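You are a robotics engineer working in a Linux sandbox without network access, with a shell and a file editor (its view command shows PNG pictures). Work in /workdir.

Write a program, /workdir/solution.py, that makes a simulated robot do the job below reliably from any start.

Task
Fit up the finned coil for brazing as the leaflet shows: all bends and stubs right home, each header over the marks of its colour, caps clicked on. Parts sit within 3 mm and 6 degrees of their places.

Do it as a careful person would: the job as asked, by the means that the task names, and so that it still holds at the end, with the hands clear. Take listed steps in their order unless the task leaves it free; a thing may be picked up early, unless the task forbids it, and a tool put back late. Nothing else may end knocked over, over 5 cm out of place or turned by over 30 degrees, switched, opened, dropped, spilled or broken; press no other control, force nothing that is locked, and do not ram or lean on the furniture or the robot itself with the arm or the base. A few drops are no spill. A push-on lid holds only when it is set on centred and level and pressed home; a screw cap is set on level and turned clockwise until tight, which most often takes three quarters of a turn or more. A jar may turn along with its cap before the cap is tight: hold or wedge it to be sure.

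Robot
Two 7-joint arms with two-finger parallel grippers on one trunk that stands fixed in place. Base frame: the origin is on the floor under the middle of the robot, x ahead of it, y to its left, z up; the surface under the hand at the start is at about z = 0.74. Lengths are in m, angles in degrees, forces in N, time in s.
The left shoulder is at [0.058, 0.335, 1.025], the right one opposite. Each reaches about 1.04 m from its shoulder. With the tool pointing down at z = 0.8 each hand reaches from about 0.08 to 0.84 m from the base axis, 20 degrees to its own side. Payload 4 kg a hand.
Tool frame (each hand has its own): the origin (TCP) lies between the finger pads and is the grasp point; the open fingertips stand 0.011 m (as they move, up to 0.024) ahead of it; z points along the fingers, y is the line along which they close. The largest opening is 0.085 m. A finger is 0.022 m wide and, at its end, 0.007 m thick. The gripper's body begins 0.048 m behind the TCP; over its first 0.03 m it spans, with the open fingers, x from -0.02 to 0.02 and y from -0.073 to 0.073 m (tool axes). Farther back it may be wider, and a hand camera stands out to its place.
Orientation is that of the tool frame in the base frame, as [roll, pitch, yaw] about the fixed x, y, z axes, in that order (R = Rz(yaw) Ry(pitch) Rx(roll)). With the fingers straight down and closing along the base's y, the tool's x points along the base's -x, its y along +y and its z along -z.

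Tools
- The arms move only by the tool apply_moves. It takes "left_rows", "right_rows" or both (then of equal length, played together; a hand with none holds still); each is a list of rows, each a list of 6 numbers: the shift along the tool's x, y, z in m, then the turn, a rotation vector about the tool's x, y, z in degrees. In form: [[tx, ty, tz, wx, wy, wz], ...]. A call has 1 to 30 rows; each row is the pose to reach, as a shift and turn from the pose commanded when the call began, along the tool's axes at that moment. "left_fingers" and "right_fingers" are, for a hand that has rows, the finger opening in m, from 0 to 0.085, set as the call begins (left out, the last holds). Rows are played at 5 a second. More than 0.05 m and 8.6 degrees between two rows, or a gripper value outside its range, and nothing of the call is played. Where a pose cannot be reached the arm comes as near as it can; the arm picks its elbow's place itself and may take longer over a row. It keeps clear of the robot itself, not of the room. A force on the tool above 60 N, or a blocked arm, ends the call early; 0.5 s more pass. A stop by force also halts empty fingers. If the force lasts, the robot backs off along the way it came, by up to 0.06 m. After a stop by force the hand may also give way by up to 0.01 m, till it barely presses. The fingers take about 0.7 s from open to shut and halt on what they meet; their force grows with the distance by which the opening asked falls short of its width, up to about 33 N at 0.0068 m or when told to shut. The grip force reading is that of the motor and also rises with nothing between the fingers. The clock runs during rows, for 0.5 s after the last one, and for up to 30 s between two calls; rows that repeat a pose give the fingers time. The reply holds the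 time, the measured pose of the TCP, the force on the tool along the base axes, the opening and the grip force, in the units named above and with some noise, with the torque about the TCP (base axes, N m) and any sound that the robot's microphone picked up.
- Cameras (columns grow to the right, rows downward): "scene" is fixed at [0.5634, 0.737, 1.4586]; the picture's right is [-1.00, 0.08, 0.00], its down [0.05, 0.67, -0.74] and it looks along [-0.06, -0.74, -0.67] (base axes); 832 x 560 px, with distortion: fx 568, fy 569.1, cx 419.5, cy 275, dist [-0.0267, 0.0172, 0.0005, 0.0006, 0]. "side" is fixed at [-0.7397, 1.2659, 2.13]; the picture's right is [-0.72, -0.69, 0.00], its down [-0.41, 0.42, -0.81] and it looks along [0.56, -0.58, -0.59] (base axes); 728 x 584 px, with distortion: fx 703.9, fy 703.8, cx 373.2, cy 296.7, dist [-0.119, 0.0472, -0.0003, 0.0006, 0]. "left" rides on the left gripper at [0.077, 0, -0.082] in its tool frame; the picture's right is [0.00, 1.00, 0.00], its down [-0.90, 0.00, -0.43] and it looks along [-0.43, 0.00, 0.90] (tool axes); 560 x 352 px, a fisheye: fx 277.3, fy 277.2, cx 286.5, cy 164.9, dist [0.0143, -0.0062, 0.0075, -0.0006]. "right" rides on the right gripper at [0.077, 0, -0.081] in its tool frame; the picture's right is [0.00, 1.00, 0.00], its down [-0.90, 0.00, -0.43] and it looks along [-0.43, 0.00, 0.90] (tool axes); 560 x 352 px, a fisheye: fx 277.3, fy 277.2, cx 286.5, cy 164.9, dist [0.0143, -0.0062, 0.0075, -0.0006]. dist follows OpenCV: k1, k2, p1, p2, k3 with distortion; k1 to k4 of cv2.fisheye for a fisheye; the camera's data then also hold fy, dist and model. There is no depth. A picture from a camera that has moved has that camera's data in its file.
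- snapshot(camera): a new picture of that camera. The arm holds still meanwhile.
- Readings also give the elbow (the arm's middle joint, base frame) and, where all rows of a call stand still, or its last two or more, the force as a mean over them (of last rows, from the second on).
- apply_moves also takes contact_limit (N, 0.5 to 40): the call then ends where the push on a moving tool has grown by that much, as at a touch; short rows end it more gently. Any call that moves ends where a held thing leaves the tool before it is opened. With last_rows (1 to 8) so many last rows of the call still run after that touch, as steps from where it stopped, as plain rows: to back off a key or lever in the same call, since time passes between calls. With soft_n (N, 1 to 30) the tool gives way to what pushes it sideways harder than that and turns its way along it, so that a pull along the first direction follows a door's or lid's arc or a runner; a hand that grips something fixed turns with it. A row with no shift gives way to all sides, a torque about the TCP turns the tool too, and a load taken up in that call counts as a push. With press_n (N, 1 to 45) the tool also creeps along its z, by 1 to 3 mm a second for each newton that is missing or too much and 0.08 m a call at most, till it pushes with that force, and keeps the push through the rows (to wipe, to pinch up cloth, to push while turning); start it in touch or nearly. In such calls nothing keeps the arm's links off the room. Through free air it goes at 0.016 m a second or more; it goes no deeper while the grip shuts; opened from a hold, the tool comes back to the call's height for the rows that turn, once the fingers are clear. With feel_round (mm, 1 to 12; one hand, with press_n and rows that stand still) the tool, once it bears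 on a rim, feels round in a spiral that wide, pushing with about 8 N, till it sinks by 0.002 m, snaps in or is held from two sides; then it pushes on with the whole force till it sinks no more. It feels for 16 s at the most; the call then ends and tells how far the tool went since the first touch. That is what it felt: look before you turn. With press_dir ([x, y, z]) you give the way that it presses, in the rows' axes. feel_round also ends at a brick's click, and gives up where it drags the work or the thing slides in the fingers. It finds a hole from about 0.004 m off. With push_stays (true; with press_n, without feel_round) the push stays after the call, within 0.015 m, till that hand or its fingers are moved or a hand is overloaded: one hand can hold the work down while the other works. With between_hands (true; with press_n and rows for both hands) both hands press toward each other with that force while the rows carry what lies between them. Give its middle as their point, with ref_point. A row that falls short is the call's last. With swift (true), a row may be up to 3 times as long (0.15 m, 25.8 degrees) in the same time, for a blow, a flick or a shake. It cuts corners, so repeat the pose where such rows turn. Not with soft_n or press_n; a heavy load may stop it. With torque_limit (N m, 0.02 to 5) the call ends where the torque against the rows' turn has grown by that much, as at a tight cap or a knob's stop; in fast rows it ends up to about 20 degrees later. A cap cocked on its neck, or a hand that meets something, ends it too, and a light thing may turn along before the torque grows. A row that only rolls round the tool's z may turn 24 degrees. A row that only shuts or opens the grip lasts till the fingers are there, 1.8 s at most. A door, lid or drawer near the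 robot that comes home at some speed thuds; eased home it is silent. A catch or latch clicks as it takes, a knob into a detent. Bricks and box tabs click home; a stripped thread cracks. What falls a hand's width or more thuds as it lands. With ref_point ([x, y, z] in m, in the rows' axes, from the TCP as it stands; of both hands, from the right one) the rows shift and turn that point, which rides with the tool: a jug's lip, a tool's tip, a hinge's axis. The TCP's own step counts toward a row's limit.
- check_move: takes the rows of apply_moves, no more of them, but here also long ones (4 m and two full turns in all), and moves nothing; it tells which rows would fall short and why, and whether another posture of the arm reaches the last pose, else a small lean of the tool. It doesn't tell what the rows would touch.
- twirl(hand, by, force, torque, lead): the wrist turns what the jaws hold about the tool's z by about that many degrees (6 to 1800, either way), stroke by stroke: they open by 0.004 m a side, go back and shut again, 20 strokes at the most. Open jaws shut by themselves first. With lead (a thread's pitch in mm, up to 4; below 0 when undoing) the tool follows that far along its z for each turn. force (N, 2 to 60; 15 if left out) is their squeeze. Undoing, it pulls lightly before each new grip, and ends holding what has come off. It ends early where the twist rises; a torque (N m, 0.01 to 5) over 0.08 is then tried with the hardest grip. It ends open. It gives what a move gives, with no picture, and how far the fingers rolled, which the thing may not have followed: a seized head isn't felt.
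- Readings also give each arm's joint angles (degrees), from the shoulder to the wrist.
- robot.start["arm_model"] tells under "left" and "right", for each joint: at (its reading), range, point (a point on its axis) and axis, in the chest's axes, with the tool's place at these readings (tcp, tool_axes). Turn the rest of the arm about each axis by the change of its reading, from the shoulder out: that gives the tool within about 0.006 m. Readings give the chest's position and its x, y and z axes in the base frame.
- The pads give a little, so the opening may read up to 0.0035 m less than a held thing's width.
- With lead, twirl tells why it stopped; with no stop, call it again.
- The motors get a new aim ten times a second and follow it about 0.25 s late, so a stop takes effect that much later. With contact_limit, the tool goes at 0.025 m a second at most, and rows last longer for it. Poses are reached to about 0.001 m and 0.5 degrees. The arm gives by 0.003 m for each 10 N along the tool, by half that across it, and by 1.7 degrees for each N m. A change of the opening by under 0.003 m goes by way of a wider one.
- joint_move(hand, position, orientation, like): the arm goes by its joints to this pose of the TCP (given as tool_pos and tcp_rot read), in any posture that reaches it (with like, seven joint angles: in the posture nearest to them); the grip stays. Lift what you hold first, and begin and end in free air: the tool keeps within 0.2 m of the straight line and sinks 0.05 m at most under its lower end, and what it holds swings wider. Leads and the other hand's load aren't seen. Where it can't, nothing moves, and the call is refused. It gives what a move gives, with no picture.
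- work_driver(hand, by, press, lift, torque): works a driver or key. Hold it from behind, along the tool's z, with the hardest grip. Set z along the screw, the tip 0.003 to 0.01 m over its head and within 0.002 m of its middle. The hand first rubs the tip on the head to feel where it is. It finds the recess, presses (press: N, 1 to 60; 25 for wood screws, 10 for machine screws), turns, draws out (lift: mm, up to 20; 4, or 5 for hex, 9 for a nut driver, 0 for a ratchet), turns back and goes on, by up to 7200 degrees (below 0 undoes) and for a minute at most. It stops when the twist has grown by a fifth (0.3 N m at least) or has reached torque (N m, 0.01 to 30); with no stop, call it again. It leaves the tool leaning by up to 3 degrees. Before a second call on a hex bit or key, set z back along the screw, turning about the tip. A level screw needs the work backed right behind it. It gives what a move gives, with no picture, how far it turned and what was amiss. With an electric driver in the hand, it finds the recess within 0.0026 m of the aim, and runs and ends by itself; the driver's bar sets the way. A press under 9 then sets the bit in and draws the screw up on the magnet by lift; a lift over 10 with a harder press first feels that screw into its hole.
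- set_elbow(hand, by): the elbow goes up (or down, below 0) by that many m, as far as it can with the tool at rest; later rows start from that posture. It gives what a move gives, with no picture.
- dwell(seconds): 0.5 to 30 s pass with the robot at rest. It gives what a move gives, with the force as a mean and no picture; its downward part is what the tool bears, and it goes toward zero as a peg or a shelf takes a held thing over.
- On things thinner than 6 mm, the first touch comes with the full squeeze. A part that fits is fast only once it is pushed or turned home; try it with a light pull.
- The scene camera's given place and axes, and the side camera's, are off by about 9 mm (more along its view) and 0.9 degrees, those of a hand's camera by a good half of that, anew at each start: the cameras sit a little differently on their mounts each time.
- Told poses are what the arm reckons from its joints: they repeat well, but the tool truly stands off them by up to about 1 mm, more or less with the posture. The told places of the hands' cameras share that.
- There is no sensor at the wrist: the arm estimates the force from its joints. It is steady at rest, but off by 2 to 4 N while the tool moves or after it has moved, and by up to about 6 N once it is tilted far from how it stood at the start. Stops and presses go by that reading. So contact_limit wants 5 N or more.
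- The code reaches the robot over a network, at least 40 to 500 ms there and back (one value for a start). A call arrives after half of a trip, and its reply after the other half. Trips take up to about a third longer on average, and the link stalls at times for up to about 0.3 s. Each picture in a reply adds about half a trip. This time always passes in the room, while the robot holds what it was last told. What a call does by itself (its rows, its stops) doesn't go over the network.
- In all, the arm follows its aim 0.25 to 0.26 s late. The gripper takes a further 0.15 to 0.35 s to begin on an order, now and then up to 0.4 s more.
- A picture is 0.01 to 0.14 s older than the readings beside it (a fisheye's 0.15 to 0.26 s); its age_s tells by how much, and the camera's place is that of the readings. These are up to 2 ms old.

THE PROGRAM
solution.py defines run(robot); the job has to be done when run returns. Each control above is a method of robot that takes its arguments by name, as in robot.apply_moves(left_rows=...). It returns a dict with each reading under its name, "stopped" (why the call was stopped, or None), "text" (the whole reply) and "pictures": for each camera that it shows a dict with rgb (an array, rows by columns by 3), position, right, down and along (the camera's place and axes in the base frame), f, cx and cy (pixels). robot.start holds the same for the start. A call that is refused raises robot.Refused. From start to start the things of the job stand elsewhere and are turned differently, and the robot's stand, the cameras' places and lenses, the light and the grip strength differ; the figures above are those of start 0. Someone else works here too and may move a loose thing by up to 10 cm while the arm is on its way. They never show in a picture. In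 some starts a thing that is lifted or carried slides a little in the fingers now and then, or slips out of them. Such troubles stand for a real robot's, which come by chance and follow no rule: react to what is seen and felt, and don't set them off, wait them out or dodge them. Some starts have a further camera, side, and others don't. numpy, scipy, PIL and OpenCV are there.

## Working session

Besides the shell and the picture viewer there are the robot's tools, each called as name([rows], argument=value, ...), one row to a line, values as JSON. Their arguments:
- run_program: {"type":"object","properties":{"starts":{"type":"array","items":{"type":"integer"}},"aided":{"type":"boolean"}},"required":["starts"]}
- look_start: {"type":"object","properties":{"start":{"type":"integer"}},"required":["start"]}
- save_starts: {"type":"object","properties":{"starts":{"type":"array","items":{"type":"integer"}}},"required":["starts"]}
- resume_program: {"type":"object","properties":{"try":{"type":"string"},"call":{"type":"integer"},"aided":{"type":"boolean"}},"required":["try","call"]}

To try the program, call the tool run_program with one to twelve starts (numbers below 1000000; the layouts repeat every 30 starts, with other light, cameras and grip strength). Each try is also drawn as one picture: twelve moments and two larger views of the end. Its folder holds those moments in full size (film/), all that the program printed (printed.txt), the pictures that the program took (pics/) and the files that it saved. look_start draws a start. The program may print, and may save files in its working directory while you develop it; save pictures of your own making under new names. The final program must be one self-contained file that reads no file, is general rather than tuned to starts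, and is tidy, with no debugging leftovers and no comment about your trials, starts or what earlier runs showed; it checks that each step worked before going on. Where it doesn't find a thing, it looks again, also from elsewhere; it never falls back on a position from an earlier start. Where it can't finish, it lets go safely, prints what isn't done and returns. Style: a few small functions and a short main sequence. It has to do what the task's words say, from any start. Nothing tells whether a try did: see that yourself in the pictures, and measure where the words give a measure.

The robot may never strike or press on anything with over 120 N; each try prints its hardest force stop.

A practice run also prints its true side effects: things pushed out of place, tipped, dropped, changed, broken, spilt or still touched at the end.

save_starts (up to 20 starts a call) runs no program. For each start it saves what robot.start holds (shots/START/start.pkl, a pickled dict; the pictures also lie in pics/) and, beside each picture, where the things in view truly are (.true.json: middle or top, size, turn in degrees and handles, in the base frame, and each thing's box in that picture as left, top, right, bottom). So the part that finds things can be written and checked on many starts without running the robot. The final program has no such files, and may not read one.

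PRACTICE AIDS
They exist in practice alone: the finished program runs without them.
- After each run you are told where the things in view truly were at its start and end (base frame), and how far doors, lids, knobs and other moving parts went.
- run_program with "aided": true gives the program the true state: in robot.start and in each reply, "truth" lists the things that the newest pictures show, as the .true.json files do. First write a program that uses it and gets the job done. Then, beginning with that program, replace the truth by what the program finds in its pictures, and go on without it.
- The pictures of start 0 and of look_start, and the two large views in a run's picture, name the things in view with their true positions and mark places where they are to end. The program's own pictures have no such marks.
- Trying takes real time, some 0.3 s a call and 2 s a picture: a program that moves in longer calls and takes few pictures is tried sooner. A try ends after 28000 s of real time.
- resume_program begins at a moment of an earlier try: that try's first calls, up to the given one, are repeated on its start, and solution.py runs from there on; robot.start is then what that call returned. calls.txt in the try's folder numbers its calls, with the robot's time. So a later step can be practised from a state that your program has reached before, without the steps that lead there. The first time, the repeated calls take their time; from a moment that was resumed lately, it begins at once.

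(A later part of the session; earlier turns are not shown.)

```bash
cd /workdir; wc -l src/*.py; cat build.sh; cat src/a_geo.py src/b_shapes.py
```

```text
  102 src/a_geo.py
  233 src/b_shapes.py
  184 src/c_view.py
  159 src/d_find.py
  162 src/e_arm.py
   60 src/f_plan.py
  263 src/g_job.py
   67 src/z_dev.py
 1230 total
#!/bin/bash
cat "$@" > /workdir/solution.py
"""Fits up a finned coil for brazing: return bends, stubs, headers and caps, as its leaflet shows.

Poses are 4 x 4 matrices in the base frame, lengths in m, angles in degrees.
"""
import collections
import contextlib
import copy
import functools
import itertools

import cv2
import numpy as np
from scipy import ndimage
from scipy.sparse.csgraph import dijkstra
from scipy.spatial.transform import Rotation

BENCH, TRAY, RACK = 0.74, 0.749, 0.762
UP = np.array([0.0, 0.0, 1.0])
COPPER, RED, BLUE, PALE, SLATE, WOOD = COLOURS = range(6)


# ---------------------------------------------------------------- geometry

def unit(v):
    return v / (np.linalg.norm(v, axis=-1, keepdims=True) + 1e-12)


def bearing(v):
    return np.degrees(np.arctan2(v[1], v[0]))


def frame(position=(0, 0, 0), axes=np.eye(3)):
    pose = np.eye(4)
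    pose[:3, :3], pose[:3, 3] = axes, position
    return pose


def turn(axes, angles):
    return frame(axes=Rotation.from_euler(axes, angles, degrees=True).as_matrix())


def twist(x):
    """The pose of a shift and a rotation vector (radians)."""
    return frame(x[:3], cv2.Rodrigues(x[3:6])[0])


def untwist(pose):
    return np.r_[pose[:3, 3], Rotation.from_matrix(pose[:3, :3]).as_rotvec()]


def nudged(pose, x):
    """The pose shifted, and turned about its own origin, along the base axes."""
    return frame(pose[:3, 3] + x[:3], twist(x)[:3, :3] @ pose[:3, :3])


def raised(pose, height):
    return frame(height * UP) @ pose


def carry(pose, points):
    return points @ np.swapaxes(pose[..., :3, :3], -1, -2) + pose[..., None, :3, 3]


def lattice(*axes):
    return np.stack(np.meshgrid(*axes, indexing='ij'), -1).reshape(-1, len(axes))


def fill(low, high, step):
    return lattice(*[np.linspace(a, b, int(np.ceil((b - a) / step)) + 1) for a, b in zip(low, high)])


def shell(low, high, step):
    """Points on the faces of a box, or round a flat one."""
    points = fill(low, high, step)
    return points[(((points == low) | (points == high)) & np.less(low, high)).any(1)]


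def ring(axis, count):
    first = unit(np.cross(axis, [0.3, 0.9, 0.1]))
    angle = np.linspace(0, 2 * np.pi, count, endpoint=False)[:, None]
    return np.cos(angle) * first + np.sin(angle) * np.cross(axis, first)


def first_met(eye, points, tubes):
    """The first tube (two ends and a radius) that the ray through each point meets; -1 where it meets none."""
    ray, along = unit(points - eye), unit(tubes[:, 3:6] - tubes[:, :3])
    length, offset = np.linalg.norm(tubes[:, 3:6] - tubes[:, :3], axis=1), eye - tubes[:, :3]
    start, slope = (offset * along).sum(1), ray @ along.T + 1e-9
    a, b = 1 - slope ** 2 + 1e-9, ray @ offset.T - slope * start
    square = b * b - a * ((offset ** 2).sum(1) - start ** 2 - tubes[:, 6] ** 2)
    root = np.sqrt(np.maximum(square, 0))
    ends = (-start - 0.0003) / slope, (length + 0.0003 - start) / slope
    near, far = np.maximum((-b - root) / a, np.minimum(*ends)), np.minimum((-b + root) / a, np.maximum(*ends))
    near[(square < 0) | (near > far) | (far < 0)] = np.inf
    return np.where(np.isfinite(near.min(1)), near.argmin(1), -1)


def behind_box(eye, points, pose, low, high):
    """Whether a box hides each point from the eye."""
    start, ray = (eye - pose[:3, 3]) @ pose[:3, :3], pose[:3, :3].T @ (points - eye).T + 1e-9
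    a, b = (low - start)[:, None] / ray, (high - start)[:, None] / ray
    return np.maximum(np.minimum(a, b).max(0), 0) < np.minimum(np.maximum(a, b).min(0), 1)


# ---------------------------------------------------------------- the hand and the things of the job

DOWN = turn('y', 180)
FINGERTIP, GAP = 0.0235, 0.016
SOCKET_DEPTH, STUB_LENGTH, CAP_HEIGHT = 0.014, 0.062, 0.0167


def gripper_boxes(opening):
    """Boxes (low corner, high corner) in the tool frame that enclose the hand."""
    inner = opening / 2
    tip = np.interp(opening, (0, 0.04, 0.065, 0.085), (0.024, 0.022, 0.018, 0.011))
    finger = [((-0.011, inner, tip - 0.02), (0.011, inner + 0.009, tip)),
              ((-0.011, inner, tip - 0.043), (0.011, inner + 0.014, tip - 0.02)),
              ((-0.017, inner, tip - 0.07), (0.017, inner + 0.034, tip - 0.04))]
    mirrored = [((a[0], -b[1], a[2]), (b[0], -a[1], b[2])) for a, b in finger]
    body = [((-0.02, -0.066 - inner / 4, -0.1), (0.02, 0.066 + inner / 4, -0.05)),
            ((-0.056, -0.04, -0.135), (0.04, 0.04, -0.085)),
            ((0.04, -0.018, -0.135), (0.101, 0.018, -0.083)),
            ((-0.047, -0.047, -0.19), (0.087, 0.047, -0.135)),
            ((-0.05, -0.05, -0.36), (0.05, 0.05, -0.19))]
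    return np.array(finger + mirrored + body)


@functools.lru_cache(None)
def gripper_points(opening, fingers_only=False):
    boxes = gripper_boxes(opening)[:6 if fingers_only else None]
    return np.vstack([shell(low, high, 0.012 if high[2] > -0.04 else 0.022) for low, high in boxes])


def weighed(points, colour, weight):
    return np.c_[points, np.full(len(points), colour), np.full(len(points), weight / len(points))]


class Shape:
    """Pipes (path, radius, colour), sampled as the cameras and the fingers meet them."""

    def __init__(self, *pipes):
        tubes, curves, skin = [], [], []
        for path, radius, colour in pipes:
            path = np.array(path, float)
            for a, b in zip(path, path[1:]):
                count = max(1, round(np.linalg.norm(b - a) / 0.003))
                middles = [a + (b - a) * (i + 0.5) / count for i in range(count)]
                tubes.append([*a, *b, radius, colour])
                curves += [[*p, *unit(b - a), radius, colour] for p in middles]
                skin += [p + r * ring(unit(b - a), 12) for p in [a, *middles, b] for r in (radius, radius / 2)]
            for end, inner in ((path[0], path[1]), (path[-1], path[-2])):
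                axis = unit(end - inner)
                curves += [[*(end + radius * e), *np.cross(axis, e), 0, colour] for e in ring(axis, 18)]
        self.pipes, self.tubes, self.skin = pipes, np.array(tubes), np.vstack(skin)
        self.curves = np.array([curve for curve in curves if curve[7] != PALE])
        self.cores = self.curves[self.curves[:, 6] > 0]

    def tubes_at(self, pose):
        return np.c_[carry(pose, self.tubes[:, :3]), carry(pose, self.tubes[:, 3:6]), self.tubes[:, 6:]]

    def distance(self, points):
        """How far each point, given in the shape's own frame, lies outside it."""
        start, span = self.tubes[:, :3], self.tubes[:, 3:6] - self.tubes[:, :3]
        length = np.linalg.norm(span, axis=1)
        offset = points[..., None, :] - start
        along = (offset * unit(span)).sum(-1)
        across = np.sqrt(np.maximum((offset ** 2).sum(-1) - along ** 2, 0)) - self.tubes[:, 6]
        beyond = abs(along - length / 2) - length / 2
        return (np.hypot(np.maximum(across, 0), np.maximum(beyond, 0)) + np.minimum(np.maximum(across, beyond), 0)).min(-1)

    def gap(self, pose, other):
        """How far, at the most, it stands out of itself from one pose to the other."""
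        return self.distance(carry(np.linalg.inv(pose) @ other, self.skin)).max()

    def template(self):
        """Points (x, y, z, colour, weight) that should show its colours and, weighed down, that should not."""
        cores = self.cores[::2]
        around = fill(self.skin.min(0) - 0.009, self.skin.max(0) + 0.009, 0.0035)
        around = around[abs(self.distance(around) - 0.008) < 0.001]
        around = around[np.linspace(0, len(around) - 1, 48).astype(int)]
        colours = np.unique(cores[:, 7])
        inside = [np.vstack([c[:3] + 0.5 * c[6] * ring(c[3:6], 3) for c in cores if c[7] == colour]) for colour in colours]
        return np.vstack([weighed(around, colours[0], -0.8)] + [weighed(*pair, 1 / len(colours)) for pair in zip(inside, colours)])


class Kind(Shape):
    """A kind of part. Its origin is under its middle, as it is fitted; rise is that origin's height over the socket rims.

    grasps are (tool pose in the part's frame, width, cost), twins the turns that leave it looking the same,
    and leans the angles about its x at which it may rest.
    """

    def __init__(self, name, pipes, rise, grasps, twins, leans):
        super().__init__(*pipes)
        self.name, self.rise, self.twins, self.leans = name, rise, np.array(twins), leans
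        self.colour, self.grasps, cores = pipes[0][2], self.usable(grasps), self.cores[:, :3]
        self.heart = cores[np.linalg.norm(cores - cores.mean(0), axis=1).argmin()]
        self.size = np.linalg.norm(self.skin - self.heart, axis=1).max()

    def usable(self, grasps, way=np.zeros((1, 3))):
        """The grasps in which the open fingers stay clear of the part, also when shifted along the way."""
        fingers = [carry(grasp, gripper_points(round(width + GAP, 3), True)) for grasp, width, _ in grasps]
        return [grasp for grasp, points in zip(grasps, fingers) if self.distance(points[:, None] + way).min() > 0.0015]

    def tumbles(self):
        """Ways to lie, with every side up in turn."""
        ways = []
        for angles in itertools.product(range(0, 360, 15), (*self.leans, *range(0, 181, 15))):
            way = turn('zx', angles)
            if all(((way @ self.twins)[:, 2] @ other[2]).max() < 0.93 for other in ways):
                ways.append(way)
        return ways

    def steadied(self, pose):
        """The pose, tilted about the heart into the nearest of its leans."""
        ups = np.vstack([(turn('x', lean) @ self.twins)[:, 2, :3] for lean in self.leans])
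        tilt = np.cross(pose[2, :3], ups[(ups @ pose[2, :3]).argmax()])
        return pose @ twist(np.r_[self.heart, -unit(tilt) * np.arcsin(min(np.linalg.norm(tilt), 1))]) @ frame(-self.heart)

    def lowered(self, pose, floor):
        """The pose as it is turned, set on a floor with its heart over the origin."""
        pose = frame(axes=pose[:3, :3]) @ frame(-self.heart)
        return raised(pose, floor - carry(pose, self.skin)[:, 2].min())

    def rests(self, spots):
        """Poses in which it could rest on these spots of the bench."""
        return [frame((*spot, 0)) @ self.lowered(turn('xz', (lean, yaw)), BENCH)
                for spot in spots for lean in self.leans for yaw in range(0, 360, 45)]


def pinches(point, closing, width, depths, leans=range(-45, 46, 15), cost=0.0):
    """Grasps round a point of a part that close along its x, y or z and lean about that line.

    The fingertips go each of the depths past the point.
    """
    axes = {'x': turn('z', 90), 'y': np.eye(4), 'z': turn('x', 90)}[closing]
    return [(frame(point) @ axes @ turn('y', lean) @ DOWN @ frame((depth - FINGERTIP) * UP),
             width, cost + min(lean ** 2 / 900, 3) + 1.5 * i) for lean in leans for i, depth in enumerate(depths)]


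HALF_TURNS = [turn('z', 0), turn('z', 180)]
SPINS = [turn('z', angle) for angle in range(0, 360, 15)]


def bend(name, half):
    arc = [(half - 0.025 + 0.025 * np.cos(a), 0, 0.021 + 0.025 * np.sin(a)) for a in np.linspace(0, np.pi / 2, 6)]
    side = [(half, 0, 0.0165)] + arc
    pipes = [(side + [(-x, y, z) for x, y, z in side[::-1] if x > 1e-6], 0.008, COPPER)]
    grasps = pinches((0, 0, 0.046), 'y', 0.016, (0.017, 0.011))
    for x in (-half, half):
        pipes += [([(x, 0, 0), (x, 0, 0.014)], 0.008, COPPER), ([(x, 0, 0.014), (x, 0, 0.0165)], 0.0095, PALE)]
        grasps += pinches((x, 0, 0.013), 'x', 0.016, (-0.002,), (-48, 48), 3) + pinches((x, 0, 0.012), 'x', 0.016, (0.006,), (-90, 90))
    return Kind(name, pipes, -SOCKET_DEPTH, grasps, HALF_TURNS, (0, 90))


def stub():
    grasps = pinches((0, 0, 0.052), 'y', 0.016, (0.018, 0.011))
    for height in (0.05, 0.04, 0.03):
        grasps += pinches((0, 0, height), 'y', 0.016, (-0.002,), (-45, 45), 3) + pinches((0, 0, height), 'y', 0.016, (0.006,), (-90, 90))
    twins = SPINS + [spin @ frame(STUB_LENGTH * UP) @ turn('y', 180) for spin in SPINS]
    return Kind('stub', [([(0, 0, 0), STUB_LENGTH * UP], 0.008, COPPER)], -SOCKET_DEPTH, grasps, twins, (0, 90))


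def header_and_cap(word, colour, radius):
    axis, top, rise = radius + 0.017, 2 * radius + 0.041, STUB_LENGTH - 2 * SOCKET_DEPTH
    stops = (-0.0645, -0.0335, -0.0175, 0.0175, 0.0335, 0.0645)
    pipes = [([(a, 0, axis), (b, 0, axis)], radius, colour if i % 2 else COPPER) for i, (a, b) in enumerate(zip(stops, stops[1:]))]
    pipes += [([(x, 0, 0), (x, 0, 0.02)], 0.0095, COPPER) for x in (-0.05, 0.05)]
    pipes += [([(0, 0, top - 0.027), (0, 0, top)], 0.008, COPPER)]
    grasps = (pinches((0, 0, axis), 'y', 2 * radius, (0.009,))
              + pinches((0, 0, top - 0.009), 'x', 0.016, (0.003, -0.002), (-90, -45, -30, 30, 45, 90), 3))
    for x in (-0.024, 0.024):
        grasps += pinches((x, 0, axis), 'z', 2 * radius, (0.008,), (-30, 0, 30, 150, 180, -150), 2)
    header = Kind(f'{word} header', pipes, rise, grasps, HALF_TURNS, (0, 85, 99))
    pipes = [([(0, 0, 0), (0, 0, 0.003)], 0.0114, colour), ([(0, 0, 0.003), (0, 0, CAP_HEIGHT)], 0.0103, colour)]
    grasps = (pinches((0, 0, 0.008), 'y', 0.022, (0.007, 0.004, 0.001, -0.002))
              + pinches((0, 0, 0.008), 'y', 0.022, (0.001, -0.002), (-135, 135), 3) + pinches((0, 0, 0.008), 'y', 0.022, (0.006, 0.002), (-90, 90)))
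    return header, Kind(f'{word} cap', pipes, rise + top - SOCKET_DEPTH, grasps, SPINS, (0, 94.6, 180))


LONG, SHORT, STUB = bend('long bend', 0.025 * np.sqrt(2)), bend('short bend', 0.025), stub()
RED_HEADER, RED_CAP = header_and_cap('red', RED, 0.011)
BLUE_HEADER, BLUE_CAP = header_and_cap('blue', BLUE, 0.014)
KINDS = (RED_HEADER, BLUE_HEADER, LONG, SHORT, STUB, RED_CAP, BLUE_CAP)

# The coil's frame lies in the middle of its socket rims; columns count along x from the red end, rows along y.
PLATE, RIMS = BENCH + 0.0905, BENCH + 0.104
COIL_BOX = np.array([-0.186, -0.103, BENCH - RIMS]), np.array([0.186, 0.103, PLATE - RIMS])
RED_MARKS, BLUE_MARKS = ((0, 0), (0, 2)), ((6, 1), (6, 3))


def socket(column, row):
    return np.array([(column - 3) * 0.05, (row - 1.5) * 0.05, 0.0])


SOCKET_PLACES = np.array([socket(*place) for place in lattice(range(7), range(4))])
SOCKETS = Shape(*[([p + (PLATE - RIMS) * UP, p], 0.0095, COPPER) for p in SOCKET_PLACES])
COIL_TOP = np.r_[fill((*COIL_BOX[0][:2], PLATE - RIMS), COIL_BOX[1], 0.0014), SOCKETS.skin]
LEAFLET_BOX = np.array([0, -0.212, 0]), np.array([0.002, 0.212, 0.305])
LEAFLET_LEAN = turn('y', 30)
LEAFLET_ROOM = np.r_[fill((-0.01, -0.225, -0.01), (-0.01, 0.225, 0.315), 0.002), fill((-0.01, -0.225, 0.315), (0.15, 0.225, 0.315), 0.002)]
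BENCH_FLOORS, COIL_FLOORS = (BENCH, TRAY, RACK), PLATE + 0.011 * np.arange(6)


class Part:
    def __init__(self, kind, pose, sockets=()):
        self.kind, self.pose, self.sockets, self.sure = kind, pose, set(sockets), False

    @property
    def spot(self):
        return carry(self.pose, self.kind.heart)[0, :2]


def seat(kind, first, second):
    """A part as it is to end, in the coil's frame, over two sockets."""
    a, b = socket(*first), socket(*second)
    return Part(kind, frame((a + b) / 2 + kind.rise * UP) @ turn('z', bearing(b - a)), (first, second))


# The leaflet's steps, in its order.
SEATS = [seat(LONG, (0, 1), (1, 0)), seat(LONG, (3, 1), (4, 2)),
         seat(SHORT, (0, 3), (1, 3)), seat(SHORT, (1, 1), (1, 2)), seat(SHORT, (2, 2), (2, 3)),
         seat(SHORT, (2, 0), (2, 1)), seat(SHORT, (3, 0), (4, 0)),
         seat(SHORT, (3, 2), (3, 3)), seat(SHORT, (4, 3), (5, 3)), seat(SHORT, (5, 2), (6, 2)),
         seat(SHORT, (4, 1), (5, 1)), seat(SHORT, (5, 0), (6, 0)),
         *[seat(STUB, mark, mark) for mark in RED_MARKS + BLUE_MARKS],
         seat(RED_HEADER, *RED_MARKS), seat(BLUE_HEADER, *BLUE_MARKS), seat(RED_CAP, *RED_MARKS), seat(BLUE_CAP, *BLUE_MARKS)]


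@functools.lru_cache(2)
def assembly(*seats):
    """The sockets with these seats filled, as one shape."""
    return Shape(*SOCKETS.pipes, *[(carry(seat.pose, np.array(path)), *rest) for seat in seats for path, *rest in seat.kind.pipes])
```

```bash
cd /workdir; cat src/c_view.py
```

```text
# ---------------------------------------------------------------- seeing

def ramp(value, low, high):
    return np.clip((value - low) / (high - low), 0, 1)


class View:
    """A picture of a hand camera, with what each pixel's colour says. mount and gain are that camera's corrections."""

    def __init__(self, picture, hand, opening, mount, gain):
        self.lens, self.hand, self.opening, self.mount, self.gain = picture, hand, opening, mount, gain
        self.told = frame(picture['position'], np.c_[picture['right'], picture['down'], picture['along']])
        self.boxes, self.tubes = [], np.zeros((0, 8))
        self.develop()

    def develop(self):
        rgb = cv2.GaussianBlur(self.lens['rgb'] * np.float32(self.gain), (0, 0), 0.7)
        red, green, blue = cv2.split(np.log(rgb + 4))
        warm, yellow = red - green, green - blue
        paints = np.dstack([ramp(warm, 0.32, 0.42) * ramp(yellow - 0.5 * warm, -0.06, 0.02),
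                            ramp(warm, 0.45, 0.65) * ramp(yellow - 0.35 * warm, 0.05, -0.05),
                            ramp(-warm - yellow, 0.4, 0.65)])
        pale, slate = ramp(abs(warm), 0.2, 0.12) * ramp(green, 4.0, 4.6), ramp(-warm - yellow, 0.03, 0.13)
        self.colours = np.uint8(255 * np.dstack([cv2.morphologyEx(paints, cv2.MORPH_CLOSE, np.ones((5, 5))), pale, slate, 1 - slate]))
        self.rgb = cv2.convertScaleAbs(rgb)
        row, column = np.ogrid[4:warm.shape[0] - 4, 4:warm.shape[1] - 4]
        self.clear = np.pad(np.uint8(np.hypot(column - self.lens['cx'], row - self.lens['cy']) < self.lens['f']), 4)
        for low, high in gripper_boxes(self.opening)[:7]:
            corners = self.pixels(carry(self.hand, fill(np.maximum(low, (-1, -1, -0.06)) - 0.001, high + 0.001, 0.02)))
            cv2.fillConvexPoly(self.clear, cv2.convexHull(np.int32(corners, order='C')), 0)

    @property
    def camera(self):
        return self.told @ twist(self.mount)

    def pixels(self, points):
        camera, lens = self.camera, self.lens
        x, y, z = np.float32(camera[:3, :3].T @ (points.reshape(-1, 3) - camera[:3, 3]).T)
        radius = np.sqrt(x * x + y * y) + 1e-9
        angle = np.arctan2(radius, z)
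        scale = angle * np.polyval(np.float32([*lens['dist'][::-1], 1]), np.minimum(angle, 1.3) ** 2) / radius
        return np.float32([lens['f'] * x * scale + lens['cx'], lens['fy'] * y * scale + lens['cy']]).T.reshape(*points.shape[:-1], 2)

    def past(self, boxes=(), parts=()):
        """The same view, blind behind boxes (pose, low, high) and where parts show."""
        view = copy.copy(self)
        view.boxes, view.clear = [*self.boxes, *boxes], self.clear.copy()
        for part in parts:
            ends = carry(part.pose, part.kind.tubes[:, :6].reshape(-1, 3)).reshape(-1, 2, 3)
            widths = 2 * part.kind.tubes[:, 6] * self.lens['f'] / np.linalg.norm(ends - self.camera[:3, 3], axis=2).min(1)
            for (a, b), width in zip(self.pixels(ends).round().astype(int).tolist(), widths):
                cv2.line(view.clear, a, b, 0, int(min(width, 200)) + 3)
        return view

    def among(self, shape, pose):
        """The same view, knowing of a shape that may stand before or behind what is sought."""
        view = copy.copy(self)
        view.tubes = shape.tubes_at(pose)
        return view

    def sees(self, points):
        """Which points are in plain sight, and the pixels of those."""
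        column, row = np.int32(self.pixels(points).T + 0.5)
        seen = self.clear[row.clip(0, self.clear.shape[0] - 1), column.clip(0, self.clear.shape[1] - 1)] > 0
        for box in self.boxes:
            seen[seen] = ~behind_box(self.camera[:3, 3], points[seen], *box)
        return seen, (row[seen], column[seen])


def evidence(views, points):
    """For each point and colour, how well the views that see it agree on that colour, from 0 to 1."""
    total, count = np.zeros((len(points), len(COLOURS)), np.float32), np.zeros((len(points), 1), np.float32)
    for view in views:
        x, y = view.camera[:2, 3]
        near = np.flatnonzero((points[:, 0] - x) ** 2 + (points[:, 1] - y) ** 2 < 0.5 ** 2)
        seen, pixels = view.sees(points[near])
        total[near[seen]] += view.colours[pixels]
        count[near[seen]] += 1
    return (total / 255 / (count + 0.5)) ** 2


class Field:
    """The evidence of some views on a grid, in hundredths."""

    def __init__(self, views, low, high, step):
        self.axes = [np.arange(a, b + step / 2, step) for a, b in zip(low, high)]
        self.low, self.step = np.array(low), step
        self.values = np.zeros((*map(len, self.axes), len(COLOURS)), np.uint8)
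        self.renew(views, low[:2], np.inf)

    def renew(self, views, spot, reach):
        """Takes the evidence round a spot anew."""
        x, y = (np.flatnonzero(abs(axis - middle) < reach) for axis, middle in zip(self.axes, spot))
        for strip in np.array_split(y, len(x) * len(y) * len(self.axes[2]) // 30000 + 1):
            points = lattice(self.axes[0][x], self.axes[1][strip], self.axes[2])
            self.values[np.ix_(x, strip)] = 100 * evidence(views, points).reshape(len(x), len(strip), len(self.axes[2]), len(COLOURS))

    def match(self, template, poses, spots):
        """The template's scores, for each of the poses shifted to each of the spots (x, y)."""
        margin = int(2 * np.linalg.norm(template[:, :3], axis=1).max() / self.step) + 2
        values = np.pad(self.values, ((margin, margin), (margin, margin), (1, 1), (0, 0)))
        base = (np.int64((spots - self.low[:2]) / self.step + 0.5) + margin) @ values.strides[:2]
        scores = np.zeros((len(poses), len(spots)), np.float32)
        for score, pose in zip(scores, poses):
            cells = np.int64(np.round((carry(pose, template[:, :3]) - self.low * UP) / self.step + UP))
            cells[:, 2] = cells[:, 2].clip(0, values.shape[2] - 1)
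            offsets = cells @ values.strides[:3] + np.int64(template[:, 3])
            score[:] = np.float32(template[:, 4] / 100) @ values.take(offsets[:, None] + base)
        return scores


def best_match(scores, poses, spots):
    pose, spot = np.unravel_index(scores.argmax(), scores.shape)
    return frame((*spots[spot], 0)) @ poses[pose]


HUES = np.array([[1, -0.5, -0.5], [1, -1, 0], [-0.7, 0, 0.7]], np.float32)


def outline(view, shape, pose, reach):
    """Points of the shape's outline in a view: their places, normals per pixel, and where and how clearly an edge lies."""
    eye, curves = view.camera[:3, 3], shape.curves
    curves = np.c_[carry(pose, curves[:, :3]), curves[:, 3:6] @ pose[:3, :3].T, curves[:, 6:]]
    end_on = curves[(abs((curves[:, 3:6] * unit(curves[:, :3] - eye)).sum(1)) > 0.99) & (curves[:, 6] > 0)]
    curves = np.vstack([curves] + [[*c[:3], *across, *c[6:]] for c in end_on for across in ring(c[3:6], 12)[:6]])
    normal = np.cross(curves[:, 3:6], unit(curves[:, :3] - eye))
    keep = np.tile(np.linalg.norm(normal, axis=1) > 0.25, 2)
    normal, curves = np.r_[unit(normal), -unit(normal)], np.r_[curves, curves]
    points, colour = curves[:, :3] + normal * curves[:, 6:7], curves[:, 7].astype(int)
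    tubes = np.r_[shape.tubes_at(pose), view.tubes]
    keep &= view.sees(np.r_[points + 0.002 * normal, points - 0.002 * normal])[0].reshape(2, -1).all(0)
    for gap in (0.0005, 0.0015, -0.001):
        met = first_met(eye, (points + gap * normal)[keep], tubes)
        seen = np.r_[tubes[:, 7], -1][met]
        keep[keep] = (seen == colour[keep]) & (met < len(shape.tubes)) if gap < 0 else (seen != colour[keep]) & (seen != RED)
    points, normal, hue = points[keep], normal[keep], HUES[colour[keep]]
    if not len(points):
        return points, normal, np.zeros(0), np.zeros(0)
    pixel = np.linalg.norm(points - eye, axis=1)[:, None] / view.lens['f']
    steps = np.arange(-int(2 * reach) - 5, int(2 * reach) + 6) / 2
    lines = view.pixels(points[:, None] + (normal * pixel)[:, None] * steps[:, None])
    rgb = np.float32(cv2.remap(view.rgb, lines, None, cv2.INTER_LINEAR, borderMode=cv2.BORDER_REPLICATE))
    tint = (np.log(rgb + 4) @ hue[..., None])[..., 0]
    drop = np.clip(tint[:, :-10] - tint[:, 10:], 0, 0.4)
    score = drop * (np.linalg.norm(np.sqrt(rgb[:, 4:-6]) - np.sqrt(rgb[:, 6:-4]), axis=2)
                    + 5 * np.maximum(tint[:, 4:-6] - tint[:, 6:-4], 0))
    line, peak = np.arange(len(points)), np.clip(score.argmax(1), 1, score.shape[1] - 2)
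    before, top, after = (score[line, peak + i] for i in (-1, 0, 1))
    offset = steps[5:-5][peak] + np.clip(0.25 * (before - after) / np.minimum(before - 2 * top + after, -1e-9), -0.5, 0.5)
    return points, normal / pixel, offset, ramp(drop[line, peak], 0.08, 0.28) * (top >= np.maximum(before, after))


def robust_step(slopes, offsets, weights, spread, moved, scale):
    """The step that best explains the offsets, with a prior of that spread about a start that it has moved from."""
    step, prior = np.zeros(len(spread)), np.diag(np.asarray(spread, float) ** -2)
    for _ in range(4):
        weighed = slopes.T * (0.3 * weights / (1 + ((offsets - slopes @ step) / scale) ** 2))
        step = np.linalg.solve(weighed @ slopes + prior, weighed @ offsets - prior @ moved)
    return step


def fit(views, shape, pose, spread, reaches=(7, 5, 3, 3), mounts=()):
    """Moves the shape (and any given camera mounts) until its outline lies on the pictures' edges.

    Returns the pose and the share of the outline that was found there; just under a half where none of it is in sight.
    """
    spread = np.r_[spread, np.tile([0.005] * 3 + [0.01] * 3, len(mounts)), 0.5]
    moved = np.r_[np.zeros(6), *mounts, 0]
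    for reach in reaches:
        found = [outline(view, shape, pose, reach) for view in views]
        slopes = []
        for view, (points, normal, _, _) in zip(views, found):
            axes, eye = view.camera[:3, :3], view.camera[:3, 3]
            by_mount = -np.c_[normal @ axes, np.cross(points - eye, normal) @ axes]
            slopes.append(np.hstack([normal, np.cross(points - pose[:3, 3], normal),
                                     *[by_mount * (mount is view.mount) for mount in mounts], np.ones((len(points), 1))]))
        offsets, weights = (np.concatenate([f[i] for f in found]) for i in (2, 3))
        step = robust_step(np.vstack(slopes), offsets, weights, spread, moved, reach / 4)
        pose, moved = nudged(pose, step), moved + np.r_[step[:-1], 0]
        for i, mount in enumerate(mounts):
            mount += step[6 * i + 6:6 * i + 12]
    return pose, (weights @ (abs(offsets - np.vstack(slopes) @ step) < 1.2) + 4.7) / (len(weights) + 10)
```

```bash
cd /workdir; cat src/d_find.py
```

```text
# ---------------------------------------------------------------- finding things

AREA = np.array([0.14, -0.72]), np.array([0.94, 0.64])
FLAT = (0.01, 0.01, 1e-5, 1e-5, 1e-5, 0.1)
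LEVEL = (0.006, 0.006, 0.006, 1e-5, 1e-5, 0.15)
STEADY = (0.002, 0.002, 1e-5, 1e-5, 1e-5, 0.005)
NEAR = (0.002, 0.002, 0.0005, 0.01, 0.01, 0.05)
SEATED = (0.0007, 0.0007, 0.006, 0.02, 0.02, 0.01)
FREE = (0.006, 0.006, 0.006, 0.15, 0.15, 0.15)


def close_to(views, spot, reach):
    return [view for view in views if np.linalg.norm(view.camera[:2, 3] - spot) < reach]


def best_views(views, points, count=8):
    """The views that see the most of these points from closest by."""
    return sorted(views, key=lambda view: -view.sees(points)[0].sum() / np.linalg.norm(view.camera[:3, 3] - points[0]))[:count]


def find_coil(views):
    """The coil's pose, roughly, from its pale plate, its sockets and its marks; None if it isn't in sight."""
    field = Field(views, (*AREA[0], PLATE), (*AREA[1], PLATE), 0.005)
    marks = [np.vstack([socket(*place) + 0.015 * ring(UP, 6) for place in places]) for places in (RED_MARKS, BLUE_MARKS)]
    template = np.r_[weighed(fill((-0.175, -0.095, 0), (0.175, 0.095, 0), 0.051), PALE, 1), weighed(SOCKET_PLACES, PALE, -0.7),
                     weighed(shell((-0.205, -0.122, 0), (0.205, 0.122, 0), 0.03), PALE, -0.7), weighed(marks[0], RED, 0.5), weighed(marks[1], BLUE, 0.5)]
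    pale = ndimage.uniform_filter(field.values[:, :, 0, PALE], 30, float)
    spots = np.argwhere(pale >= 0.4 * pale.max()) * field.step + AREA[0]
    poses = np.array([raised(turn('z', yaw), PLATE) for yaw in range(0, 360, 3)])
    scores = field.match(template, poses, spots)
    return raised(best_match(scores, poses, spots), RIMS - PLATE) if scores.max() > 0.25 else None


def calibrate(views, coil):
    """Corrects the cameras' mounts on the grid of sockets and their colours on the bare plate."""
    mounts = list({id(view.mount): view.mount for view in views}.values())
    coil = fit(close_to(views, coil[:2, 3], 0.4), SOCKETS, coil, FLAT, (8, 8, 6, 4, 3, 3), mounts)[0]
    plate = carry(coil, fill((-0.125, -0.05, PLATE - RIMS), (0.125, 0.05, PLATE - RIMS), 0.0501))
    for mount in mounts:
        own = [view for view in views if view.mount is mount]
        white = np.median(np.vstack([view.rgb[view.sees(plate)[1]] for view in own]), axis=0)
        own[0].gain *= np.clip(white[1] / white, 0.85, 1.15)
    for view in views:
        view.develop()


def find_leaflet(views):
    """The pose of the leaflet's face, from the middle of its lower edge; None if it isn't in sight."""
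    field = Field(views, (0.3, -0.6, BENCH), (1.15, 0.6, BENCH + 0.28), 0.01)
    around = fill((0, -0.232, -0.02), (0, 0.232, 0.22), 0.03)
    template = np.r_[weighed(fill((0, -0.2, 0.012), (0, 0.2, 0.2), 0.04), PALE, 1),
                     weighed(around[(abs(around[:, 1]) > 0.23) | (around[:, 2] < 0)], PALE, -1)]
    poses = np.array([raised(turn('z', yaw), BENCH) @ LEAFLET_LEAN for yaw in range(-45, 46, 3)])
    spots = fill((0.4, -0.35), (1.0, 0.35), 0.01)
    scores = field.match(template, poses, spots)
    return best_match(scores, poses, spots) if scores.max() > 0.2 else None


def find_trays(views):
    """Yields points that cover the slate trays and the wooden racks on them."""
    field = Field(views, (*AREA[0], TRAY), (*AREA[1], TRAY), 0.002)
    slate = cv2.morphologyEx(np.uint8(field.values[:, :, 0, SLATE] > 60), cv2.MORPH_CLOSE, np.ones((25, 25)))
    for contour in cv2.findContours(slate, cv2.RETR_EXTERNAL, cv2.CHAIN_APPROX_SIMPLE)[0]:
        middle, size, yaw = cv2.minAreaRect(contour[..., ::-1])
        half = np.r_[size, 0] * field.step / 2
        if 0.08 < half[:2].min() and half.max() < 0.18:
            top = carry(frame(field.low + np.r_[middle, 0] * field.step) @ turn('z', yaw), fill(-half, half, 0.0014))
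            racks = top + (RACK - TRAY) * UP
            yield np.r_[top, racks[np.minimum(evidence(views, racks), evidence(views, top))[:, WOOD] > 0.5]]


def find_wall(views, start):
    """The y of the bench's end at the wall: the clearest step in colour to the right of start."""
    ys, steps = np.arange(-0.8, start, 0.003), []
    points = lattice(np.arange(0.4, 0.85, 0.01), ys, [BENCH])
    for view in views:
        tones, (seen, pixels) = np.ma.masked_all(points.shape), view.sees(points)
        tones[seen] = np.log(view.rgb[pixels] + 4.0)
        tones = tones.reshape(-1, len(ys), 3)
        steps.append(tones[:, 4:] - tones[:, :-4])
    clarity = np.linalg.norm(np.ma.median(np.ma.vstack(steps), axis=0).filled(0), axis=1)
    return ys[clarity.argmax() + 2] if clarity.max() > 0.15 else start - 0.03


def likeness(views, kind, pose):
    points, colour, weight = np.hsplit(kind.template, (3, 4))
    return float(weight[:, 0] @ np.take_along_axis(evidence(views, carry(pose, points)), colour.astype(int), 1)[:, 0])


def shade(views, cap, pose, height):
    """How bright a cap's end at that height looks, as against a closed end. An open one is dark; an unseen one counts as middling."""
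    disc = carry(pose, height * UP + np.r_[0.002 * ring(UP, 6), 0.005 * ring(UP, 12)])
    skin, ratios = carry(pose, cap.skin), []
    facing = unit(disc.mean(0) - skin.mean(0))
    for view in views:
        (seen, end), whole = view.sees(disc), view.sees(skin)[1]
        if seen.all() and unit(view.camera[:3, 3] - disc[0]) @ facing > 0.3:
            ratios.append(np.median(view.rgb[end].sum(1)) / np.percentile(view.rgb[whole].sum(1), 85))
    return min(np.mean(ratios) / (0.6 + 0.4 * facing[2]), 1) if ratios else 0.7


def merit(views, kind, pose, share):
    ends = 0 if kind.colour == COPPER else shade(views, kind, pose, CAP_HEIGHT) - shade(views, kind, pose, 0)
    return share + likeness(views, kind, pose) + 0.3 * ends


def candidates(kind, scores, poses, spots, count):
    """The best matches that are turned unlike each other."""
    best, starts = scores.max(1), []
    for i in np.argsort(-best)[:(best > 0.6 * best.max()).sum()]:
        if len(starts) < count and all(((poses[i] @ kind.twins) * start)[:, :3, :3].sum((1, 2)).max() < 2.7 for start in starts):
            starts.append(frame((*spots[scores[i].argmax()], 0)) @ poses[i])
    return starts


def fit_resting(views, kind, starts, enough):
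    """The best fit from the starts, which are tried until one's share is enough. It takes a steady lean where that is all but the same."""
    fits = []
    for start in starts:
        fits.append(fit(views, kind, start, FREE))
        if fits[-1][1] > enough:
            break
    pose, share = max(fits, key=lambda found: merit(views, kind, *found))
    steady = fit(views, kind, kind.steadied(pose), LEVEL, (3, 3))[0]
    return steady if kind.gap(steady, pose) < min(0.003, 0.1 * kind.size) else pose, share


def find_parts(views, wanted, area, floors, rounds=(False, True)):
    """Yields up to wanted[kind] parts that rest on or near one of the floors, the clearest first.

    A thorough round tries every way in which a part could have come to lie, and is content with less.
    """
    field = Field(views, (*area[0], floors[0] + 0.004), (*area[1], floors[-1] + 0.06), 0.004)
    places = np.array([raised(turn('z', yaw), floor) for floor in floors for yaw in range(0, 360, 12)])
    for thorough, kind in itertools.product(rounds, KINDS):
        if not wanted[kind]:
            continue
        ways = kind.tumbles if thorough else [turn('x', lean) for lean in (*kind.leans, 30, 60)]
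        poses = np.vstack([places @ kind.lowered(way, 0) for way in ways])
        coloured = field.values[..., kind.colour].max(2)
        spots = np.argwhere((coloured > 30) & (coloured >= np.sort(coloured, None)[-10000 // (1 + 4 * thorough):][0])) * field.step + field.low[:2]
        scores, misses = field.match(kind.template, poses, spots), 0
        while wanted[kind] and misses < 4 and len(spots) and scores.max() > 0.15:
            spot = spots[scores.max(0).argmax()]
            distance = np.linalg.norm(spots - spot, axis=1)
            starts = candidates(kind, scores[:, distance < 0.02], poses, spots[distance < 0.02], 40 if thorough else 4)
            near = best_views(views, carry(starts[0], kind.cores[:, :3]))
            pose, share = fit_resting(near, kind, starts, 1 if thorough else 0.75)
            if share < (0.5 if thorough else 0.63) or likeness(near, kind, pose) < 0.15:
                scores[:, distance < 0.02], misses = 0, misses + 1
                continue
            wanted[kind] -= 1
            yield Part(kind, pose)
            if wanted.total():
                views = [view.past(parts=[Part(kind, pose)]) for view in views]
                field.renew(close_to(views, spot, 0.6), spot, kind.size + 0.04)
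                scores[:, distance < 0.11] = field.match(kind.template, poses, spots[distance < 0.11])
```

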